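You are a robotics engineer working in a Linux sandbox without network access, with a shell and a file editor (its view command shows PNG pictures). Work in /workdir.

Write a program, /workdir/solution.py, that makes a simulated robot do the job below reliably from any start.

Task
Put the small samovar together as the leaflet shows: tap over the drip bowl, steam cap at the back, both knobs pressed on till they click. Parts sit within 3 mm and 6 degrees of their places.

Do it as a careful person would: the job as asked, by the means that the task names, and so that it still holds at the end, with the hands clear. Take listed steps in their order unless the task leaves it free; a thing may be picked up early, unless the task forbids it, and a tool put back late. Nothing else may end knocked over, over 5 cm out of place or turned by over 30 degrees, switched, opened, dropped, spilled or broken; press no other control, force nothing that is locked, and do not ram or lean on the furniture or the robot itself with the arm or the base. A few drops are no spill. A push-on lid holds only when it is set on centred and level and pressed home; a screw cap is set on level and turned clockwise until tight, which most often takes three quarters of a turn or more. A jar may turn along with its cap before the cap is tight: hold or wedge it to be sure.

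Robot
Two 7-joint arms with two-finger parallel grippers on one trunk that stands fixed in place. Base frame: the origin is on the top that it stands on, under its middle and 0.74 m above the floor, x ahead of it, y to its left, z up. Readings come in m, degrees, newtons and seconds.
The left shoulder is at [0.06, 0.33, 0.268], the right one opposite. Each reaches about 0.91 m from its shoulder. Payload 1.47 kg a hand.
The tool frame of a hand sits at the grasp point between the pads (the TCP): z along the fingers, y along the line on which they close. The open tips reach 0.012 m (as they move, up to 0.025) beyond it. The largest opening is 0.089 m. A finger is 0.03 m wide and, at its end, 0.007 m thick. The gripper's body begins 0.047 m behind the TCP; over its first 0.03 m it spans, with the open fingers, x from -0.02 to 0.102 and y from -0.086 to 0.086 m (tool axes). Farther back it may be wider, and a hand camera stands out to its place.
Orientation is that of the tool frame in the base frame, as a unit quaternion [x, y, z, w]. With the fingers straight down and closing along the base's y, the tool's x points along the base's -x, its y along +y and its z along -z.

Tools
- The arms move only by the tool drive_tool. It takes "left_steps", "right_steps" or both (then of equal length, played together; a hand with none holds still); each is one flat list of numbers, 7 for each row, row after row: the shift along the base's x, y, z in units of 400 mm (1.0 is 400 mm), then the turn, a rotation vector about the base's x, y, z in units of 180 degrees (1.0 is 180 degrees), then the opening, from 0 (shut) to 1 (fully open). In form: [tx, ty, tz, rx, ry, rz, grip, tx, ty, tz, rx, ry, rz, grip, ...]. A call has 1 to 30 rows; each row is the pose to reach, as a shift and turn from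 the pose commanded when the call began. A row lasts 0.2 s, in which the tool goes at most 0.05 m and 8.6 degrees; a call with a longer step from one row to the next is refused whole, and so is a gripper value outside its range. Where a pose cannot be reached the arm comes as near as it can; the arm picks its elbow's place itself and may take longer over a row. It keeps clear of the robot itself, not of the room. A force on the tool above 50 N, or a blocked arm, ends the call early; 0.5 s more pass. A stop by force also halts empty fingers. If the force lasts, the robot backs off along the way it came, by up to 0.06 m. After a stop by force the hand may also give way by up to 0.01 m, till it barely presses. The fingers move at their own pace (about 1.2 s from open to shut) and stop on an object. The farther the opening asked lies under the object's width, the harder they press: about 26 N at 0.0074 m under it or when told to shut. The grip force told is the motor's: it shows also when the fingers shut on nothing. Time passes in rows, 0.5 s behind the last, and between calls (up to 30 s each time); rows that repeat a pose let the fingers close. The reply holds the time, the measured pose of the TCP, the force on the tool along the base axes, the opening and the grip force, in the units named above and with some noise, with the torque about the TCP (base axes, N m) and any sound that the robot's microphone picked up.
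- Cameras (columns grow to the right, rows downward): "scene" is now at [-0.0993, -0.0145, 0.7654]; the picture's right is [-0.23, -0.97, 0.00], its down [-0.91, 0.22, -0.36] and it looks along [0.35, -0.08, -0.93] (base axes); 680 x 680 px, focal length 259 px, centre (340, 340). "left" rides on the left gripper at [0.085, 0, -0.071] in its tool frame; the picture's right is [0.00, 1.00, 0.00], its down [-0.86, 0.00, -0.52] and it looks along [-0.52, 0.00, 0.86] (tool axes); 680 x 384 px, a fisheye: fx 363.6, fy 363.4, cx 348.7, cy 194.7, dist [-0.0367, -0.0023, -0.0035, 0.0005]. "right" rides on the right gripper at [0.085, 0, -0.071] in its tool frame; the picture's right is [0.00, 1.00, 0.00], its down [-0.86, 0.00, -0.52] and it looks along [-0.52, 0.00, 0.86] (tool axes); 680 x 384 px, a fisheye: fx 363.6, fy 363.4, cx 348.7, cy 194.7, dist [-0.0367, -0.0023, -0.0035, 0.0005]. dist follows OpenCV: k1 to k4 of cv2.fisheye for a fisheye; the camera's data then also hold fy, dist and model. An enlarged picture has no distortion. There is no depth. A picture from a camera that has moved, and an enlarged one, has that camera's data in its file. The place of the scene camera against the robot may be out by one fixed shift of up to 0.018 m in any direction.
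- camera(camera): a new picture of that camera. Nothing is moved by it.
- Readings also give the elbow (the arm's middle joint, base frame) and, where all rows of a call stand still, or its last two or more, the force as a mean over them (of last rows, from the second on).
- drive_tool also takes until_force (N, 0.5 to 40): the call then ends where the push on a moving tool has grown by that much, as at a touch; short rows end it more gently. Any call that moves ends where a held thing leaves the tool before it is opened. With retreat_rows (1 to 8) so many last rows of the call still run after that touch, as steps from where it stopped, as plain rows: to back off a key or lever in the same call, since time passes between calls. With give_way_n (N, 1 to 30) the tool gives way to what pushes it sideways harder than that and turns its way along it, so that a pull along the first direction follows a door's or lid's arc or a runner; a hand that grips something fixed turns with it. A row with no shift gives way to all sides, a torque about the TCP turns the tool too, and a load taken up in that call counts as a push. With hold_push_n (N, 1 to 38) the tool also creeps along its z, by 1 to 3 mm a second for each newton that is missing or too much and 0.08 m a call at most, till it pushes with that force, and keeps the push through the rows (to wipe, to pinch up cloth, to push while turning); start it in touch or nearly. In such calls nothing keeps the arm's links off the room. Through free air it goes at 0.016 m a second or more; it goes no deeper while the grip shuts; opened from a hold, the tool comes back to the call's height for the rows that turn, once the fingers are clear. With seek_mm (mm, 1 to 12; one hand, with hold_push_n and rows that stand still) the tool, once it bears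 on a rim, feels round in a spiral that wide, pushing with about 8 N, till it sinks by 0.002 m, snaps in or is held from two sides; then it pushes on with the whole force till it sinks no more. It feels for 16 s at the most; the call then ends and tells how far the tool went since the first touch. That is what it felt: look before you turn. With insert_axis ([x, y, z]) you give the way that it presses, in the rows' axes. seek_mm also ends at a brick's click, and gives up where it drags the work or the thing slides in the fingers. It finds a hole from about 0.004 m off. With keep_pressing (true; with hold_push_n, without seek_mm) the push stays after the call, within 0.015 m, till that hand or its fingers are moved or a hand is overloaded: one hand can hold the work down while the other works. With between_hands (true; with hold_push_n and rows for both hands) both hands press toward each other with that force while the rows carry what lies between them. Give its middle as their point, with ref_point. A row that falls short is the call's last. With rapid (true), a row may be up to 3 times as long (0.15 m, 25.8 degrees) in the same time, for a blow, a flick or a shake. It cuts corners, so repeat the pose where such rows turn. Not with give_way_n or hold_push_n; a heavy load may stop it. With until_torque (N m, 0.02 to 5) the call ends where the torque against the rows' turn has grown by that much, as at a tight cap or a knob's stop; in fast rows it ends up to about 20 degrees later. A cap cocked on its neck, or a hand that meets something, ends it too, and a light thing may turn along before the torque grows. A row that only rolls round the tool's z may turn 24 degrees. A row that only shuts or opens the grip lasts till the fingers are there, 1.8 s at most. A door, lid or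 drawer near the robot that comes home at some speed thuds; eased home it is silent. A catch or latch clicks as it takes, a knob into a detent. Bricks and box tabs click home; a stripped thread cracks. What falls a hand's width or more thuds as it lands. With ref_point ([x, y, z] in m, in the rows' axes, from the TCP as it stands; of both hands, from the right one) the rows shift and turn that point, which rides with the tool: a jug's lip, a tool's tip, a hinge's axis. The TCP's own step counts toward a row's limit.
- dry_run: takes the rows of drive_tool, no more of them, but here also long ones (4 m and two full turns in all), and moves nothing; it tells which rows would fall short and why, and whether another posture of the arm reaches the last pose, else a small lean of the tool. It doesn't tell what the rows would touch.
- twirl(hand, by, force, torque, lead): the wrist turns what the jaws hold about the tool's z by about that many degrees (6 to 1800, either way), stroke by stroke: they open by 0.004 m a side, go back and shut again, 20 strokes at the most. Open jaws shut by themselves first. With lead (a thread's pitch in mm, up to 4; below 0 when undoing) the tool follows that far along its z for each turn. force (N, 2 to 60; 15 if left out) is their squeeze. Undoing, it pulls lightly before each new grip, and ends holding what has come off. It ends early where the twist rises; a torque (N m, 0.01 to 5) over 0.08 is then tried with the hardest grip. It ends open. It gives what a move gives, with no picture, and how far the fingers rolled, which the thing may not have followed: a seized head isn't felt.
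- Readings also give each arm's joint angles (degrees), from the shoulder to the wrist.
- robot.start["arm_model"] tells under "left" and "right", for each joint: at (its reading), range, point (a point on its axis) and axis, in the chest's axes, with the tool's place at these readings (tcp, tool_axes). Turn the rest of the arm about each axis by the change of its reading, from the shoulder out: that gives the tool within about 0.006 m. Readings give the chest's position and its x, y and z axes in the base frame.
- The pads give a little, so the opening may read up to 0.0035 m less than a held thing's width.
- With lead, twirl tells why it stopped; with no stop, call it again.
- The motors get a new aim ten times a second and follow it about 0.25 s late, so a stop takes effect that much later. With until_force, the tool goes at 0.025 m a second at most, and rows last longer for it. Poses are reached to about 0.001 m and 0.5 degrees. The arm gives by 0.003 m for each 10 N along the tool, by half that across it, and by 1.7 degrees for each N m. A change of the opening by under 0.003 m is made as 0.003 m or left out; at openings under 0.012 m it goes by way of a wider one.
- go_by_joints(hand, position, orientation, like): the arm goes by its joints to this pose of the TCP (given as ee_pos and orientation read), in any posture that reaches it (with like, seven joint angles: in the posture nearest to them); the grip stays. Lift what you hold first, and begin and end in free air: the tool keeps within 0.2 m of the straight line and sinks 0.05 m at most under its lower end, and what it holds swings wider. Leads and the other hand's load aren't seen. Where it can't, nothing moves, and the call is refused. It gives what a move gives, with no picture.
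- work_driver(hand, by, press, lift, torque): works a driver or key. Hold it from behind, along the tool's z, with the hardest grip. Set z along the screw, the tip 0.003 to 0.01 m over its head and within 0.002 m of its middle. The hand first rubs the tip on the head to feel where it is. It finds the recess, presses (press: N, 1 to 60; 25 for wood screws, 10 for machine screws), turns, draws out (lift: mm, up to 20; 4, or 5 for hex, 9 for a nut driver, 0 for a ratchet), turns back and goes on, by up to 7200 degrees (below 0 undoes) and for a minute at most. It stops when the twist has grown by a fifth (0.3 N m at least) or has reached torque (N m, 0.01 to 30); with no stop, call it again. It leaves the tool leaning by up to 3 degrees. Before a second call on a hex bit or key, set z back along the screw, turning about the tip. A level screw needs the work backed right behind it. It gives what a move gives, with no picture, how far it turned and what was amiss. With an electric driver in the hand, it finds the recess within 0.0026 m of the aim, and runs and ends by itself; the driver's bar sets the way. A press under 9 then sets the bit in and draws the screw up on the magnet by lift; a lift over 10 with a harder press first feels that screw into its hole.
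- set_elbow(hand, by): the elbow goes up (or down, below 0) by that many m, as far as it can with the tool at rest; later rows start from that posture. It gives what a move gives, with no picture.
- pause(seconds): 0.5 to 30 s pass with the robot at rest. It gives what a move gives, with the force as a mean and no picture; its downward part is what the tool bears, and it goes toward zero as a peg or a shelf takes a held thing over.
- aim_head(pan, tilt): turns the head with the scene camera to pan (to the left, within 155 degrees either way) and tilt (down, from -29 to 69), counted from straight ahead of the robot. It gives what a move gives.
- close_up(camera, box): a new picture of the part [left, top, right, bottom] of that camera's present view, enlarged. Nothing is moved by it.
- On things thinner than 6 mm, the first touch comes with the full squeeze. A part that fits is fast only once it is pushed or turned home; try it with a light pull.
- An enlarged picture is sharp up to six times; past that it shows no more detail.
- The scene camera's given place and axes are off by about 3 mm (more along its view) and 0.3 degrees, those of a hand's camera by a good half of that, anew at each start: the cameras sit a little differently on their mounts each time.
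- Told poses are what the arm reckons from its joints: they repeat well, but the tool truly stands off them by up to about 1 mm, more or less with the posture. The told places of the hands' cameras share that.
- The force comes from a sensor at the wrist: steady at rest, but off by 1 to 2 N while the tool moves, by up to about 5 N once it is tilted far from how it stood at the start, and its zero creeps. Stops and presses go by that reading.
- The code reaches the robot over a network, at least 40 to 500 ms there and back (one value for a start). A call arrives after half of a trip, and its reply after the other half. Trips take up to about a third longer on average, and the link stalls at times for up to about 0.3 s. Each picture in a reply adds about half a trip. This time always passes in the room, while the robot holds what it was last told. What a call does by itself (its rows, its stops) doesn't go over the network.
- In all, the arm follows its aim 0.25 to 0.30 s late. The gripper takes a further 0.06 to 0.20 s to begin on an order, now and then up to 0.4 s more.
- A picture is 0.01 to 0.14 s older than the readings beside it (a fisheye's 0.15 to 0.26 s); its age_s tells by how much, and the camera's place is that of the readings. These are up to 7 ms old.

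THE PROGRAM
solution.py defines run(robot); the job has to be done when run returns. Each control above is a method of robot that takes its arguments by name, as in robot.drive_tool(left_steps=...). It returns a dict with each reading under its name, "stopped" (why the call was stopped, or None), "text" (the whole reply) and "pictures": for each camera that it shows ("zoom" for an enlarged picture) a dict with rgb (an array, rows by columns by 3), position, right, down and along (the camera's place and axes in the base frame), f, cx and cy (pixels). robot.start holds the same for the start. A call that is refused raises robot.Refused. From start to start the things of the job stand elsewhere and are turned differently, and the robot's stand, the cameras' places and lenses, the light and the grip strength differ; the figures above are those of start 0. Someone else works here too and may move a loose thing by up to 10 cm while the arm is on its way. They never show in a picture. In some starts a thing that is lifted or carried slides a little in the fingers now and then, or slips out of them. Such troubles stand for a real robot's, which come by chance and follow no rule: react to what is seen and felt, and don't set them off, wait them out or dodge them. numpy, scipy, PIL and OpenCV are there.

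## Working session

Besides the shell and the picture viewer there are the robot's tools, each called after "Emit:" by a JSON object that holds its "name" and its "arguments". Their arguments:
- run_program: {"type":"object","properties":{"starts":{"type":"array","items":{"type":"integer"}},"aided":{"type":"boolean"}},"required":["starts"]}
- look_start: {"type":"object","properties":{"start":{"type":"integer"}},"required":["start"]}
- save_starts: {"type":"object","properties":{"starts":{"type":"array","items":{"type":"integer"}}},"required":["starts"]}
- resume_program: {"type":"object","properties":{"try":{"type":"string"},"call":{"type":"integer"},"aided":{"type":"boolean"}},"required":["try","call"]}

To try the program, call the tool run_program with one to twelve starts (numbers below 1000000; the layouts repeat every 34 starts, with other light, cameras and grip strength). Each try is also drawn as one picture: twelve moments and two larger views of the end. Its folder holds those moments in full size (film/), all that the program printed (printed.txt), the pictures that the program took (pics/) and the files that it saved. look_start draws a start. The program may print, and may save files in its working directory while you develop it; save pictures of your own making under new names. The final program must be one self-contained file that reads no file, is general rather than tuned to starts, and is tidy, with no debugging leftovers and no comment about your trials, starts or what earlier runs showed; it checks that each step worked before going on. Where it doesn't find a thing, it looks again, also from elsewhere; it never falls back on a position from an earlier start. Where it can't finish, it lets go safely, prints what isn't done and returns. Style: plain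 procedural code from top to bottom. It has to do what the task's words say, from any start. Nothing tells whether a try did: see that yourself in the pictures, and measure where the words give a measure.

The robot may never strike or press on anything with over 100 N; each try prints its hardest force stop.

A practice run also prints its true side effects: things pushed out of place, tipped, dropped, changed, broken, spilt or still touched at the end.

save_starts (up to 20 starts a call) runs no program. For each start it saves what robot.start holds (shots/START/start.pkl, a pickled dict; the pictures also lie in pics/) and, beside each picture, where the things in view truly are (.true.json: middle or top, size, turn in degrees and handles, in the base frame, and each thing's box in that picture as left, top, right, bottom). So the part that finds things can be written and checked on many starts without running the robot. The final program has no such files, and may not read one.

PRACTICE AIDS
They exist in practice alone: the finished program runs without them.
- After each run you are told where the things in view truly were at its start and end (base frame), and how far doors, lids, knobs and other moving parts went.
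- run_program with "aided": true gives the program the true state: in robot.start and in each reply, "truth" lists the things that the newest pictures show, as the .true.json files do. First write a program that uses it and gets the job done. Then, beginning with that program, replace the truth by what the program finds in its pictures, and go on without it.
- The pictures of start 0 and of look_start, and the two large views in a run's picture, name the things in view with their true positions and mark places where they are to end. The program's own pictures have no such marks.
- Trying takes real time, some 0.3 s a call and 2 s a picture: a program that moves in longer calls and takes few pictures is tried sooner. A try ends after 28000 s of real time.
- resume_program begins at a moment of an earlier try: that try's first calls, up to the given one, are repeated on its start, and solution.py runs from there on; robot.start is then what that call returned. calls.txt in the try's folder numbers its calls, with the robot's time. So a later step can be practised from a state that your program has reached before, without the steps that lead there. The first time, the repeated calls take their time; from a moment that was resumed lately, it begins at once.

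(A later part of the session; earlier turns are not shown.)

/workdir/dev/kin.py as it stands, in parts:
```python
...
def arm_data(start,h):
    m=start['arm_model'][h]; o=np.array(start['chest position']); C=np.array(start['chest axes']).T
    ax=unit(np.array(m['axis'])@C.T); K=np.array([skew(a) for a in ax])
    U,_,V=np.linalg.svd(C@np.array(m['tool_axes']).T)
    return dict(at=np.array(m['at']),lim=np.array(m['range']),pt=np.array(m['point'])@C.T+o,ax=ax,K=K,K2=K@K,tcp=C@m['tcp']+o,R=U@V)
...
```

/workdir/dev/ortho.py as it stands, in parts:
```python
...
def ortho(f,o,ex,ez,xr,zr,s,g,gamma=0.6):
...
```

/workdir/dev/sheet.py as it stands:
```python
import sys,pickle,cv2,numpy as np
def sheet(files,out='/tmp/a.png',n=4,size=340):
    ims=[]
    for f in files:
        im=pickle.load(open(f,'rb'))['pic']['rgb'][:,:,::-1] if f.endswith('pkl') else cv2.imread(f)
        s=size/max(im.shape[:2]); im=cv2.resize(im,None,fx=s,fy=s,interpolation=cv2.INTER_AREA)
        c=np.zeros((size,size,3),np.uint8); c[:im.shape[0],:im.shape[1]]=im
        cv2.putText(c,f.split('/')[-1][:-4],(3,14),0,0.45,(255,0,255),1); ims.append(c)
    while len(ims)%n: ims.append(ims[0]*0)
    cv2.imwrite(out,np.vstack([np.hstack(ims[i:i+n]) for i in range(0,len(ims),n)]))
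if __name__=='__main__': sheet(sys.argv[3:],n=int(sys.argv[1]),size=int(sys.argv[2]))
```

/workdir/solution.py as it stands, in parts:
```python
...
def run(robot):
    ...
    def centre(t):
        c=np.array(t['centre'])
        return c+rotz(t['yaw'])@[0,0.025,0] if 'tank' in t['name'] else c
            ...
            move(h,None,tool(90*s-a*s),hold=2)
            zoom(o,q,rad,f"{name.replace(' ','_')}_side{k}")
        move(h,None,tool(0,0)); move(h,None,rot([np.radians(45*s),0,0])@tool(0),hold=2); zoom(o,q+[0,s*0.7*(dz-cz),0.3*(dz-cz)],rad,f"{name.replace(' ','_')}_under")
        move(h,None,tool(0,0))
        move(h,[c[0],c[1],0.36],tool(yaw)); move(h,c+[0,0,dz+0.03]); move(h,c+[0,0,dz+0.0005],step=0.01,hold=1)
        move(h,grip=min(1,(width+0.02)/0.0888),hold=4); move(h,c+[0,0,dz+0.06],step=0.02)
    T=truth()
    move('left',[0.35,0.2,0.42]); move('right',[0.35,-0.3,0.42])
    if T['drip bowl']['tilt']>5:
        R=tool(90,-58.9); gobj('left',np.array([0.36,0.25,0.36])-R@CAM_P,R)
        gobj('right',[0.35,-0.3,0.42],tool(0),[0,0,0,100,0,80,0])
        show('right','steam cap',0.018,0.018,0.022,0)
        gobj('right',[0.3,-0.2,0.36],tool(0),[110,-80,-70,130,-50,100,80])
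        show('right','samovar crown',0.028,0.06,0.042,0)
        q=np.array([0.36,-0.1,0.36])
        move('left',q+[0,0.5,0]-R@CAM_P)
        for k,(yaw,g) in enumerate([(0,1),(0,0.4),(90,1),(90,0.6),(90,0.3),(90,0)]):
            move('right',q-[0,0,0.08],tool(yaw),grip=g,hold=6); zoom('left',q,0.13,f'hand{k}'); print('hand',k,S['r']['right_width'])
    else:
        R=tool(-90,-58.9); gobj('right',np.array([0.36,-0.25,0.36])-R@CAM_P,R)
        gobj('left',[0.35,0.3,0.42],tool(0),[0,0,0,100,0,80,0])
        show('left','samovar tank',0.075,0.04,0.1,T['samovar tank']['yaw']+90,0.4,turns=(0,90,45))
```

View /tmp/a.png

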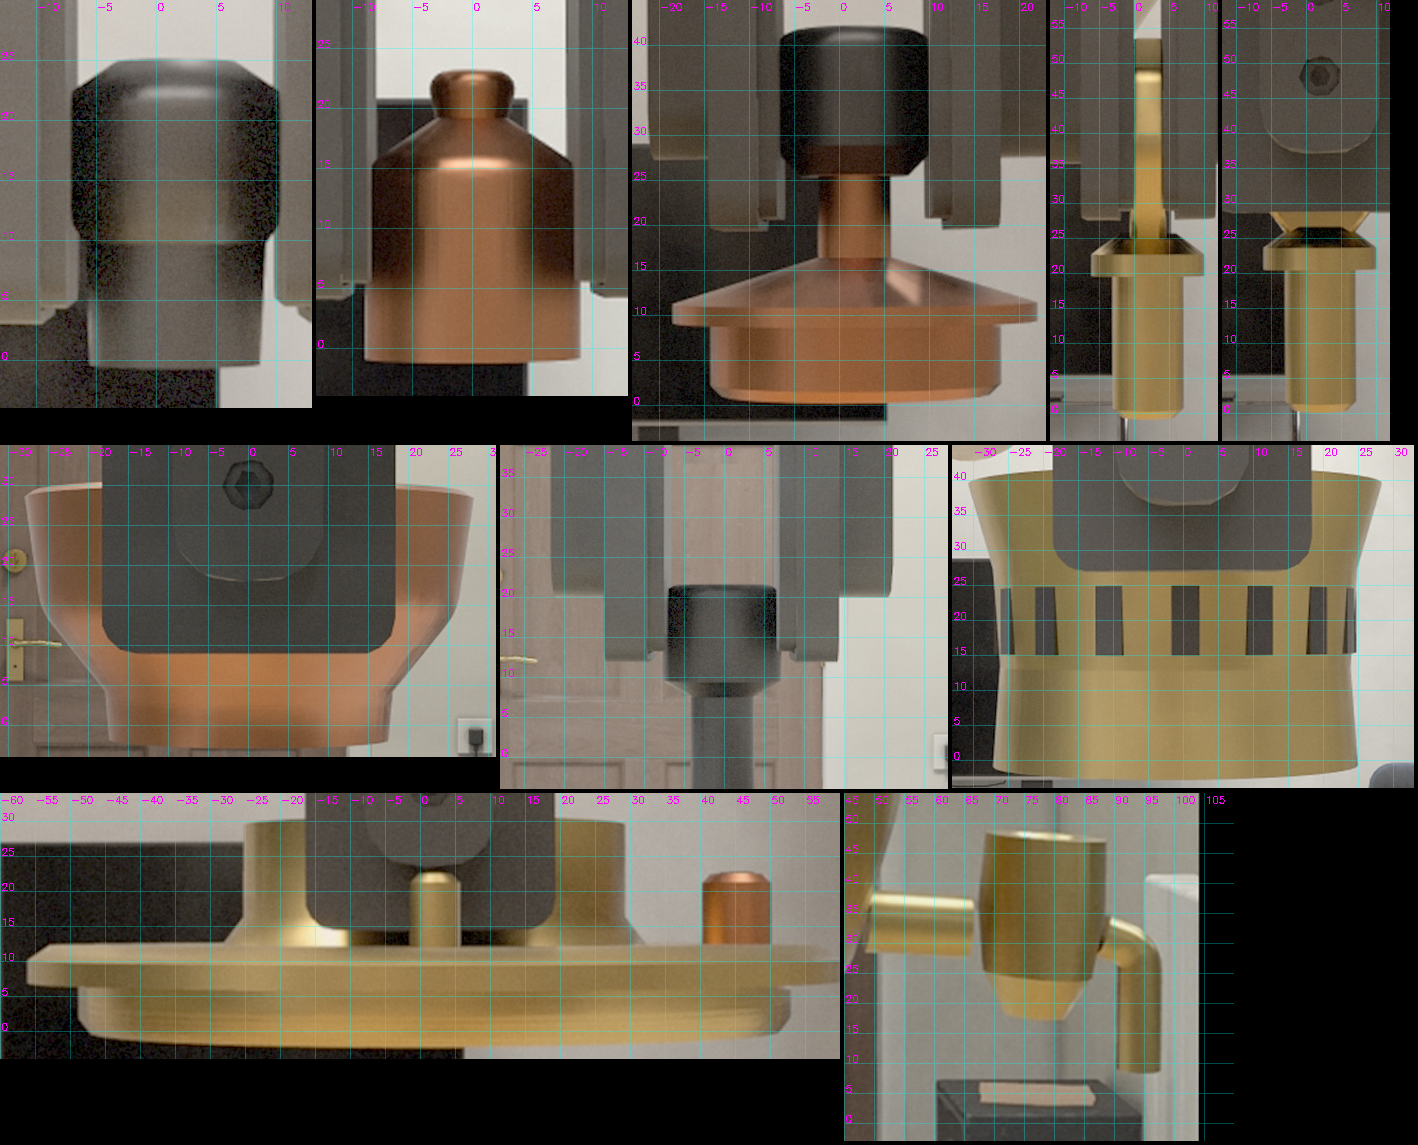

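```bash
mkdir -p /workdir/src; cd /workdir
cat > src/a_geom.py <<'E'
"""Puts the small samovar together as its leaflet shows.

Every part has a measured shape model. The models are fitted to the pictures of the hand
cameras, grasps and arm paths are planned against them, and each part is set in by touch.
Lengths are in metres and angles in degrees unless a name says otherwise. A pose is a 4 x 4
matrix. A part's own z is its axis, with z = 0 at its underside; the tap points along its -y.
"""
import numpy as np
import cv2
from scipy.spatial import ConvexHull, cKDTree
from scipy.spatial.transform import Rotation

MM = 0.001
UP = np.array([0.0, 0.0, 1.0])
HANDS = ('left', 'right')
RNG = np.random.default_rng(1)


# ---------------------------------------------------------------- geometry

def unit(v):
    v = np.asarray(v, float)
    return v / (np.linalg.norm(v, axis=-1, keepdims=True) + 1e-12)


def norm(v):
    return np.linalg.norm(v, axis=-1)


def rot(vector):
    """Rotation matrices of rotation vectors in radians."""
    return Rotation.from_rotvec(np.asarray(vector, float)).as_matrix()


def rotvec(matrix):
    return Rotation.from_matrix(matrix).as_rotvec()


def about(axis, degrees):
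    return rot(np.radians(np.asarray(degrees, float))[..., None] * np.asarray(axis, float))


def pose(place=(0, 0, 0), turn=np.eye(3)):
    place, turn = np.asarray(place, float), np.asarray(turn, float)
    out = np.zeros(np.broadcast_shapes(place.shape[:-1], turn.shape[:-2]) + (4, 4))
    out[..., :3, :3], out[..., :3, 3], out[..., 3, 3] = turn, place, 1
    return out


def inv(p):
    return np.linalg.inv(p)


def carry(p, points):
    """Points (n, 3) taken into the frame or frames p."""
    return np.asarray(points, float) @ np.swapaxes(p[..., :3, :3], -1, -2) + p[..., None, :3, 3]


def spot(p, point):
    return p[..., :3, :3] @ np.asarray(point, float) + p[..., :3, 3]


def shifted(p, by):
    return pose(p[..., :3, 3] + by, p[..., :3, :3])


def angle(a, b):
    return np.degrees(np.arccos(np.clip(np.sum(unit(a) * unit(b), -1), -1, 1)))


def turn_between(a, b):
    return np.degrees(norm(rotvec(a[..., :3, :3] @ np.swapaxes(b[..., :3, :3], -1, -2))))


def swing(a, b):
    """The smallest rotation that takes direction a to direction b."""
    a, b = unit(a), unit(b)
    return rot(unit(np.cross(a, b + [1e-7, 2e-7, 0])) * np.radians(angle(a, b))[..., None])


def heading(p):
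    return np.degrees(np.arctan2(p[1, 0] - p[0, 1], p[0, 0] + p[1, 1]))


def wrap(degrees, period=360):
    return (degrees + period / 2) % period - period / 2


def sphere_points(count):
    i = np.arange(count) + 0.5
    z, a = 1 - 2 * i / count, i * np.pi * (3 - 5 ** 0.5)
    return np.stack([np.sqrt(1 - z * z) * np.cos(a), np.sqrt(1 - z * z) * np.sin(a), z], 1)


def grid(*ranges):
    return np.stack(np.meshgrid(*ranges, indexing='ij'), -1).reshape(-1, len(ranges))
E
cat > src/b_shapes.py <<'E'
# ---------------------------------------------------------------- shapes (given in mm)

BRASS, COPPER, BLACK, OTHER = range(4)


def lathe(stuff, profile, at=(0, 0, 0), axis=UP):
    """A turned piece; its (radius, height) outline runs out along the bottom and then up."""
    return dict(stuff=stuff, profile=np.array(profile, float) * MM,
                frame=pose(np.array(at) * MM, swing(UP, axis)))


def rod(stuff, a, b, radius):
    d = np.subtract(b, a)
    return lathe(stuff, [(0, 0), (radius, 0), (radius, norm(d)), (0, norm(d))], a, d)


def block(stuff, corners):
    """A convex piece."""
    return dict(stuff=stuff, corners=np.array(corners, float) * MM)


def box(stuff, xs, ys, zs):
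    return block(stuff, grid(xs, ys, zs))


def disc_points(radius, y, heights):
    return [(radius * np.cos(a), y + radius * np.sin(a), z) for z in heights
            for a in np.linspace(0, 2 * np.pi, 36, endpoint=False)]


def lathe_edges(piece, step):
    """Rows of point, tangent and the two face normals along a turned piece's rims."""
    profile, frame = piece['profile'], piece['frame']
    side = unit(np.diff(profile, axis=0))[:, ::-1] * [1, -1]
    closed = np.allclose(profile[0], profile[-1])
    rows = []
    for i in range(0 if closed else 1, len(profile) - 1):
        r, z = profile[i]
        a = np.linspace(0, 2 * np.pi, max(16, int(2 * np.pi * r / step)), endpoint=False)
        out = np.stack([np.cos(a), np.sin(a), 0 * a], 1)
        normals = [out * n[0] + UP * n[1] for n in (side[i - 1], side[i])]
        rows.append(np.stack([out * r + UP * z, np.cross(UP, out)] + normals, 1))
    rows = np.concatenate(rows) @ frame[:3, :3].T
    rows[:, 0] += frame[:3, 3]
    return rows


def block_edges(hull, step):
    rows = []
    for i, near in enumerate(hull.neighbors):
        for j in near[near > i]:
            normals = hull.equations[[i, j], :3]
            if angle(*normals) > 1:
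                a, b = hull.points[np.intersect1d(hull.simplices[i], hull.simplices[j])]
                count = max(1, round(norm(b - a) / step))
                rows += [[a + (b - a) * (k + 0.5) / count, unit(b - a), *normals]
                         for k in range(count)]
    return np.array(rows)


def piece_skin(piece, step):
    """Points that cover a piece's surface about one step apart."""
    points = []
    if 'profile' in piece:
        for p, q in zip(piece['profile'], piece['profile'][1:]):
            for r, z in np.linspace(p, q, int(norm(q - p) / step) + 2):
                a = np.linspace(0, 2 * np.pi, int(2 * np.pi * r / step) + 2)[1:]
                points.append(np.stack([r * np.cos(a), r * np.sin(a), z + 0 * a], 1))
        return carry(piece['frame'], np.concatenate(points))
    for a, b, c in piece['corners'][ConvexHull(piece['corners']).simplices]:
        w = grid(*[np.linspace(0, 1, int(norm(d) / step * 1.5) + 2) for d in (b - a, c - a)])
        points.append(a + w[w.sum(1) < 1.001] @ [b - a, c - a])
    return np.concatenate(points)


def make_shape(pieces, step=1.0, skin_step=2.5):
    """Everything that fitting and planning need of a thing made of pieces."""
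    cones, blocks, edges = [], [], []
    for piece in pieces:
        if 'profile' in piece:
            frame = piece['frame']
            for (r0, z0), (r1, z1) in zip(piece['profile'], piece['profile'][1:]):
                rise = z1 - z0 if abs(z1 - z0) > 2e-5 else 2e-5
                cones.append([*spot(frame, [0, 0, z0]), *frame[:3, 2], r0, r1 - r0, rise,
                              piece['stuff']])
            edges.append(lathe_edges(piece, step * MM))
        else:
            hull = ConvexHull(piece['corners'])
            blocks.append((np.unique(hull.equations.round(7), axis=0), piece['stuff']))
            edges.append(block_edges(hull, step * MM))
    skin = np.concatenate([piece_skin(piece, skin_step * MM) for piece in pieces])
    skin = skin[np.unique(np.round(skin / (0.6 * skin_step * MM)), axis=0, return_index=True)[1]]
    middle = np.array([0, 0, (skin[:, 2].min() + skin[:, 2].max()) / 2])
    return dict(pieces=pieces, cones=np.array(cones).reshape(-1, 10), blocks=blocks,
                edges=np.concatenate(edges), step=step * MM, skin=skin, middle=middle,
                hull=skin[ConvexHull(skin).vertices], radius=norm(skin - middle).max())


def cast(shape, start, way):
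    """How far rays go till they meet a shape (inf if never), and what stuff they meet."""
    start, way = np.broadcast_arrays(start, way)
    far, stuff = np.full(len(start), np.inf), np.full(len(start), OTHER)
    cones = shape['cones']
    if len(cones):
        base, axis, (r0, flare, rise) = cones[:, :3], cones[:, 3:6], cones[:, 6:9].T
        z, dz = start @ axis.T - np.sum(base * axis, 1), way @ axis.T
        pp = np.sum(start ** 2, 1)[:, None] - 2 * start @ base.T + np.sum(base ** 2, 1)
        pw = np.sum(start * way, 1)[:, None] - way @ base.T
        r, dr = r0 + flare / rise * z, flare / rise * dz
        a, b, c = 1 - dz * dz - dr * dr + 1e-12, pw - z * dz - r * dr, pp - z * z - r * r
        root = b * b - a * c
        for sign in (-1, 1):
            t = (sign * np.sqrt(np.abs(root)) - b) / a
            share = (z + t * dz) / rise
            t = np.where((root > 0) & (t > 0) & (share >= 0) & (share <= 1), t, np.inf)
            stuff = np.where(t.min(1) < far, cones[t.argmin(1), 9].astype(int), stuff)
            far = np.minimum(far, t.min(1))
    for planes, kind in shape['blocks']:
        slope = way @ planes[:, :3].T + 1e-12
        t = -(start @ planes[:, :3].T + planes[:, 3]) / slope
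        enter = np.maximum(np.where(slope < 0, t, -np.inf).max(1), 0)
        hit = (enter < np.where(slope > 0, t, np.inf).min(1)) & (enter < far)
        far, stuff = np.where(hit, enter, far), np.where(hit, kind, stuff)
    return far, stuff


def outline(shape, eye):
    """Points and tangents of the edges of a shape that show from the eye, in its own frame."""
    point, tangent, n1, n2 = shape['edges'].transpose(1, 0, 2)
    face1, face2 = (np.sum(n * (eye - point), 1) > 0 for n in (n1, n2))
    keep = (face1 != face2) | (face1 & (np.sum(n1 * n2, 1) < 0.75))
    rows = [np.stack([point, tangent, unit(n1 + n2)], 1)[keep]]
    for *frame, r0, flare, rise, _ in shape['cones']:
        base, axis = np.array(frame[:3]), np.array(frame[3:])
        height = (eye - base) @ axis
        out = eye - base - height * axis
        cos = (r0 + flare / rise * height) / (norm(out) + 1e-9)
        if abs(cos) < 1 and rise > 0.3 * shape['step']:
            count = max(1, round(np.hypot(flare, rise) / shape['step']))
            share = (np.arange(count)[:, None] + 0.5) / count
            for sign in (-1, 1):
                way = unit(out) * cos + sign * np.cross(axis, unit(out)) * np.sqrt(1 - cos * cos)
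                line = way * flare + axis * rise
                rows.append(np.stack(np.broadcast_arrays(
                    base + way * r0 + share * line, unit(line), unit(way * rise - axis * flare)), 1))
    point, tangent, normal = np.concatenate(rows).transpose(1, 0, 2)
    free = np.isinf(cast(shape, point + 0.15 * MM * normal, unit(eye - point))[0])
    return point[free], tangent[free], normal[free]
E
cat > src/c_parts.py <<'E'
TAP, BOWL_AT, STUD = 81.0, 95.0, 44.0
PIECES = {
    'foot': [
        block(BRASS, disc_points(71.5, 0, (2, 6)) + disc_points(35, -BOWL_AT, (2, 6))),
        lathe(BRASS, [(50, 6), (50, 10), (31, 22), (31, 56), (33.5, 56), (33.5, 60), (27.8, 60),
                      (27, 59), (27, 28), (0, 28)]),
        lathe(BRASS, [(22, 6), (22, 10), (19, 10), (19, 6)], (0, -BOWL_AT, 0))],
    'grate': [
        lathe(BLACK, [(0, 0), (25, 0), (25, 4), (3.8, 4), (3.8, 20), (7.5, 22), (7.5, 33),
                      (6.5, 34), (0, 34)])],
    'bowl': [
        lathe(COPPER, [(0, 0), (17, 0), (17.3, 6), (25.2, 16.5), (27.2, 30), (25.8, 30),
                       (23.8, 17), (15, 5), (0, 5)])],
    'tank': [
        lathe(BRASS, [(17, 0), (24.5, 0), (26, 1.5), (26, 11), (36, 11), (53, 31), (59.5, 65),
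                      (57.5, 89), (55.5, 112), (57, 113), (57, 116), (52, 116)]),
        lathe(OTHER, [(52, 116), (52, 60), (46, 35), (20, 35)]),
        lathe(COPPER, [(20, 35), (20, 160), (17.5, 160), (17, 0)]),
        lathe(BRASS, [(0, 22), (4.5, 22), (8.5, 29), (10.5, 40), (10, 53), (5.8, 53), (5.8, 33),
                      (0, 33)], (0, -TAP, 0)),
        rod(BRASS, (0, -54, 38), (0, -71, 38), 4.5),
        rod(BRASS, (0, -91, 37), (0, -99, 34), 3.5),
        rod(BRASS, (0, -99, 34), (0, -99, 15), 3.5)]
    + [rod(OTHER, (s * 78.5, -14, 101), (s * 78.5, 14, 101), 5.8) for s in (-1, 1)]
    + [rod(BRASS, (s * a, y, p), (s * b, y, q), 2.4) for s in (-1, 1) for y in (-16, 16)
       for a, p, b, q in ((57, 85, 75, 87), (75, 87, 78.5, 99))],
    'plug': [
        lathe(BRASS, [(0, 0), (4, 0), (5, 1), (5, 20), (8, 20), (8, 23), (4, 26), (0, 26)]),
        block(BRASS, [(s * x, y, z) for s in (-1, 1) for y in (-2.5, 2.5)
                      for x, z in ((3.5, 25), (13.5, 36), (11, 48), (0, 54))])],
    'cover': [
        lathe(BRASS, [(21.5, 0), (49, 0), (51, 1.5), (51, 6), (57, 6), (57, 9), (54, 11), (30, 12),
                      (27, 15), (27, 29), (21.5, 29), (21.5, 0)]),
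        lathe(COPPER, [(4.8, 11), (4.8, 21), (3.8, 22), (0, 22)], (0, STUD, 0))]
    + [lathe(BRASS, [(3, 11), (3, 21), (2, 22), (0, 22)], (s * STUD, 0, 0)) for s in (-1, 1)],
    'cap': [
        lathe(COPPER, [(0, 12), (5.5, 12), (5.5, 1), (6.3, 0), (9, 0), (9, 16.4), (3, 20.2),
                       (3.6, 22.8), (2.5, 24), (0, 24)])],
    'knob': [
        lathe(BLACK, [(0, 11), (3.2, 11), (3.2, 0.8), (4, 0), (7, 0), (7.8, 10.2), (9.3, 12),
                      (9.5, 22), (6, 24.6), (0, 25.2)])],
    'crown': [
        lathe(BRASS, [(22, 0), (26, 0), (25, 14), (25.6, 29), (29.5, 40), (27, 40), (23, 29),
                      (23, 14), (21, 14), (21, 1), (22, 0)])],
    'damper': [
        lathe(COPPER, [(0, 0), (15, 0), (16, 1), (16, 8), (20, 8), (20, 10), (4, 15.5), (4, 24.5)]),
        lathe(BLACK, [(4, 24.5), (7, 24.5), (9, 27), (9, 38.5), (7, 40), (0, 40.3)])],
}
EDGE_STEP = {'foot': 3.0, 'tank': 3.0, 'cover': 2.0, 'bowl': 1.5, 'crown': 1.5, 'grate': 1.2}
SHAPES = {kind: make_shape(pieces, EDGE_STEP.get(kind, 0.8)) for kind, pieces in PIECES.items()}
E
cat > src/d_fit.py <<'E'
# ---------------------------------------------------------------- pictures and edge fitting

def make_view(picture, mount=np.eye(4), hides=()):
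    """A picture with its camera's pose, mended by the mount's error, and what blocks its sight."""
    axes = Rotation.from_matrix(np.array([picture[k] for k in ('right', 'down', 'along')]).T)
    view = dict(picture, camera=pose(picture['position'], axes.as_matrix()) @ mount)
    view['image'] = cv2.GaussianBlur(np.log(picture['rgb'].astype(np.float32) + 16), (0, 0), 0.9)
    view['hides'] = list(hides)
    return view


def project(view, points):
    p = (np.asarray(points, float) - view['camera'][:3, 3]) @ view['camera'][:3, :3]
    if view.get('model') == 'fisheye':
        r = np.hypot(p[..., 0], p[..., 1]) + 1e-12
        t = np.minimum(np.arctan2(r, p[..., 2]), 1.5)
        scale = t * np.polyval([*view['dist'][::-1], 1], t * t) / r
    else:
        scale = 1 / np.maximum(p[..., 2], 1e-3)
    focal = np.array([view['f'], view.get('fy', view['f'])])
    return p[..., :2] * scale[..., None] * focal + [view['cx'] - 0.5, view['cy'] - 0.5]


def rays(view, pixels):
    focal = np.array([view['f'], view.get('fy', view['f'])])
    p = (np.asarray(pixels, float) - [view['cx'] - 0.5, view['cy'] - 0.5]) / focal
    r = t = norm(p)[..., None] + 1e-12
    if view.get('model') == 'fisheye':
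        for _ in range(6):
            t = r / np.polyval([*view['dist'][::-1], 1], t * t)
    else:
        t = np.arctan(r)
    return np.concatenate([p / r * np.sin(t), np.cos(t)], -1) @ view['camera'][:3, :3].T


def inside(view, pixels, margin=2):
    size = np.array(view['rgb'].shape[1::-1])
    return np.all((pixels >= margin) & (pixels <= size - 1 - margin), -1)


def sample(image, pixels):
    pixels = np.asarray(pixels, np.float32)
    return cv2.remap(image, pixels[..., 0], pixels[..., 1], cv2.INTER_LINEAR,
                     borderMode=cv2.BORDER_REPLICATE)


def hidden(points, eye, things):
    """Which points lie behind one of the things, given as (shape, pose), seen from the eye."""
    out = np.zeros(len(points), bool)
    for shape, p in things:
        local, local_eye = carry(inv(p), points), spot(inv(p), eye)
        way = unit(local - local_eye)
        near = np.flatnonzero(norm(np.cross(shape['middle'] - local_eye, way)) < shape['radius'])
        if len(near):
            out[near] |= cast(shape, local_eye, way[near])[0] < norm(local[near] - local_eye) - MM
    return out


def edge_matches(view, things, pivot, reach, hides):
    """For the edges of things: how they move with a change of pose, and the picture's edges near."""
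    eye, rows = view['camera'][:3, 3], []
    for k, (shape, p) in enumerate(things):
        point, tangent, _ = outline(shape, spot(inv(p), eye))
        point, tangent = carry(p, point), tangent @ p[:3, :3].T
        blocked = hidden(point, eye, view['hides'] + list(hides) + things[:k] + things[k + 1:])
        rows.append(np.stack([point, tangent], 1)[~blocked])
    point, tangent = np.concatenate(rows).transpose(1, 0, 2)
    pixel = project(view, point)
    keep = inside(view, pixel) & (norm(np.cross(tangent, unit(point - eye))) > 0.25)
    if keep.sum() < 8:
        return None
    point, tangent, pixel = point[keep], tangent[keep], pixel[keep]
    slope = np.stack([project(view, point + d * 1e-5) - pixel for d in np.eye(3)], 2) / 1e-5
    along = unit(np.einsum('nij,nj->ni', slope, tangent))
    across = along[:, ::-1] * [1, -1]
    gain = np.einsum('ni,nij->nj', across, slope)
    per_metre = np.median(norm(gain))
    half = int(max(5, reach * per_metre + 2))
    line = pixel[:, None] + np.arange(-half, half + 1)[:, None] * across[:, None]
    strip = sum(sample(view['image'], line + d * along[:, None]) for d in (-2, 0, 2)) / 3
    change = norm(strip[:, 2:] - strip[:, :-2])
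    left, mid, right = change[:, :-2], change[:, 1:-1], change[:, 2:]
    peak = np.where((mid > left) & (mid >= right), mid, 0) * inside(view, line[:, 2:-2], 1)
    where = np.arange(2 - half, half - 1) + np.clip(
        0.5 * (right - left) / (np.abs(2 * mid - left - right) + 1e-9), -0.5, 0.5)
    weight = peak ** 3 / (peak ** 3 + 0.07 ** 3) * (0.7 + 0.3 * np.minimum(peak / 0.4, 1))
    way = gain / per_metre
    return dict(move=np.hstack([way, np.cross(point - pivot, way)]), offset=where / per_metre,
                weight=weight, blur=max(0.8 / per_metre, 0.12 * MM), point=point, pixel=pixel)


def fit(things, views, reach, spread, hides=(), pivot=None, rounds=3):
    """Moves things, given as (shape, pose), as one body till their edges lie on the pictures'.

    reach is how far an edge may be off. spread (6) is how far the body may be off along and
    about the base's axes, or a 6 x 6 matrix of such ways. Returns the move and the share of
    the edges that were found.
    """
    shape, first = things[0]
    pivot = spot(first, shape['middle']) if pivot is None else pivot
    ways = np.diag(spread) if np.ndim(spread) == 1 else np.asarray(spread)
    ways = ways * [1, 1, 1, np.pi / 180, np.pi / 180, np.pi / 180]
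    total, move, found = np.zeros(len(ways)), np.eye(4), 0.0
    for _ in range(rounds):
        now = [(s, move @ p) for s, p in things]
        matches = [edge_matches(v, now, spot(move, pivot), reach, hides) for v in views]
        matches = [m for m in matches if m]
        if not matches:
            return move, 0.0
        step = np.zeros(len(ways))
        for width in reach * np.geomspace(0.6, 0.12, 9):
            lhs, rhs, hits = np.eye(len(ways)), -total, []
            for m in matches:
                slope, sigma = m['move'] @ ways.T, max(width, m['blur'])
                miss = m['offset'] - (slope @ step)[:, None]
                w = m['weight'] * np.exp(-0.5 * (miss / sigma) ** 2)
                trust = 0.15 * w.sum(1) / (w.sum(1) + 0.25) / sigma ** 2
                aim = np.sum(w * m['offset'], 1) / (w.sum(1) + 1e-12)
                lhs, rhs = lhs + slope.T * trust @ slope, rhs + slope.T @ (trust * aim)
                close = np.exp(-0.5 * (miss / (2 * m['blur'])) ** 2)
                hits.append(np.minimum((m['weight'] * close).max(1) / 0.7, 1))
            step = np.linalg.solve(lhs, rhs)
        total, found = total + step, np.concatenate(hits).mean()
        twist = total @ ways
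        move = pose(pivot + twist[:3], rot(twist[3:])) @ pose(-pivot)
        reach = max(0.4 * reach, 0.6 * MM)
    return move, found
E
cat > build.py <<'E'
import glob,sys
def source(): return '\n\n'.join(open(f).read().rstrip('\n')+'\n' for f in sorted(glob.glob('/workdir/src/*.py')))
if __name__=='__main__':
    s=source()
    for extra in sys.argv[1:]: s+='\n\n'+open(extra).read()
    open('/workdir/solution.py','w').write(s)
E
cat > dev/lib.py <<'E'
import glob as _g,pickle,json,time,sys,os
for _f in sorted(_g.glob('/workdir/src/*.py')): exec(compile(open(_f).read(),_f,'exec'))
np.set_printoptions(precision=4,suppress=True,linewidth=200)
KIND={'samovar foot':'foot','samovar tank':'tank','drip bowl':'bowl','fire grate':'grate','tap plug':'plug','samovar cover':'cover','steam cap':'cap','samovar crown':'crown','flue damper':'damper','cover knob':'knob'}
def draw(view,things,im=None,colour=(0,255,0),gamma=0.7,scale=1):
    if im is None:
        im=(255*(view['rgb'][:,:,::-1]/255.)**gamma).astype(np.uint8); im=cv2.resize(im,None,fx=scale,fy=scale,interpolation=cv2.INTER_AREA if scale<1 else cv2.INTER_CUBIC)
    eye=view['camera'][:3,3]
    for k,(s,p) in enumerate(things):
        P=carry(p,outline(s,spot(inv(p),eye))[0]); P=P[~hidden(P,eye,view['hides']+things[:k]+things[k+1:])]
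        for u in (project(view,P)+0.5)*scale-0.5:
            x,y=int(round(u[0])),int(round(u[1]))
            if 0<=x<im.shape[1] and 0<=y<im.shape[0]: im[y,x:x+2]=colour
    return im
def tile(ims,n,out='/tmp/a.png',size=None):
    if size: ims=[cv2.resize(i,None,fx=size/max(i.shape[:2]),fy=size/max(i.shape[:2]),interpolation=cv2.INTER_AREA) for i in ims]
    h=max(i.shape[0] for i in ims); w=max(i.shape[1] for i in ims)
    ims=[np.pad(i,((0,h-i.shape[0]),(0,w-i.shape[1]),(0,0))) for i in ims]
    while len(ims)%n: ims.append(ims[0]*0)
    cv2.imwrite(out,np.vstack([np.hstack(ims[i:i+n]) for i in range(0,len(ims),n)]))
def label(im,t): cv2.putText(im,t,(3,14),0,0.45,(255,0,255),1); return im
E
cat > dev/t1.py <<'E'
from lib import *
def tp(t,kind):
    off={'tank':0.025,'foot':0.0295}.get(kind,0)
    R=about(UP,t['yaw']); return pose(np.array(t['centre'])+R@[0,off,-t['size'][2]/2],R)
SETS=[('005_start16','cover_knob_[012]','cover knob'),('005_start16','steam_cap_[012]','steam cap'),('005_start16','flue_damper_[012]','flue damper'),('005_start16','samovar_crown_[012]','samovar crown'),('005_start16','tap_plug_[012]','tap plug'),('005_start16','samovar_cover_[012]','samovar cover'),
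 ('006_start16','fire_grate_[01]','fire grate'),('006_start16','samovar_foot_[01]','samovar foot'),('006_start16','samovar_tank_[012]','samovar tank')]
import glob
if __name__=='__main__':
  ims=[]
  for run,pat,name in SETS:
    for f in sorted(glob.glob(f'../runs/{run}/{pat}.pkl')):
        d=pickle.load(open(f,'rb')); v=make_view(d['pic']); kind=KIND[name]
        t=[t for t in d['truth'] if t['name']==name][0]; p=tp(t,kind)
        t0=time.time(); m,q=fit([(SHAPES[kind],p)],[v],0.005,[0.003]*3+[1,1,1 if kind in('tank','foot','cover','plug') else 0],rounds=4)
        print(kind,((m@p)[:3,3]-p[:3,3])*1000,round(q,2),round(time.time()-t0,3))
        if kind in('foot','tank','cover','plug'): ims.append(draw(v,[(SHAPES[kind],m@p)],scale=0.65))
  tile([ims[i] for i in (2,3,5,6,7,8,9,10)],4)
E
cd dev; python3 t1.py
```

```text
knob [ 0.1298 -0.3543 -6.3379] 1.0 0.015
knob [-3.6377  0.0738 -2.8804] 0.83 0.029
knob [-1.3062  3.6353 -2.7736] 0.87 0.026
cap [-2.5809  1.543  -5.7343] 0.88 0.029
cap [-4.0002  0.6218 -3.1059] 0.82 0.025
cap [-1.6252  3.8648 -2.882 ] 0.86 0.085
damper [-0.567   0.0847 -3.2591] 0.94 0.042
damper [-3.024  -0.0577 -1.989 ] 0.88 0.035
damper [-1.3282  2.2316 -1.6397] 0.91 0.035
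crown [-0.7058  1.1131 -2.5536] 0.81 0.028
crown [-2.5205  0.4166 -1.3372] 0.82 0.027
crown [-1.8935  2.3311 -1.2587] 0.78 0.027
plug [-0.1249  0.4271 -4.4891] 0.91 0.016
plug [-4.2332  0.0312 -2.9543] 0.86 0.024
plug [-1.7991  4.362  -3.3602] 0.83 0.02
cover [-0.245   0.5519 -2.5942] 0.88 0.027
cover [-0.4345  2.8022 -1.4784] 0.8 0.032
cover [-2.8483  1.2867 -2.0743] 0.73 0.033
grate [-2.3564  0.2448 -0.8053] 0.92 0.014
grate [-2.4781 -1.047   0.5562] 0.85 0.023
foot [-2.5168  0.3646  0.3787] 0.91 0.019
foot [-2.6787 -0.6548 -0.558 ] 0.73 0.024
tank [-2.0488  1.3112 -4.5772] 0.62 0.038
tank [-2.3212 -3.1759 -0.3027] 0.66 0.044
tank [-1.191  -6.0254 -4.6501] 0.68 0.043
```

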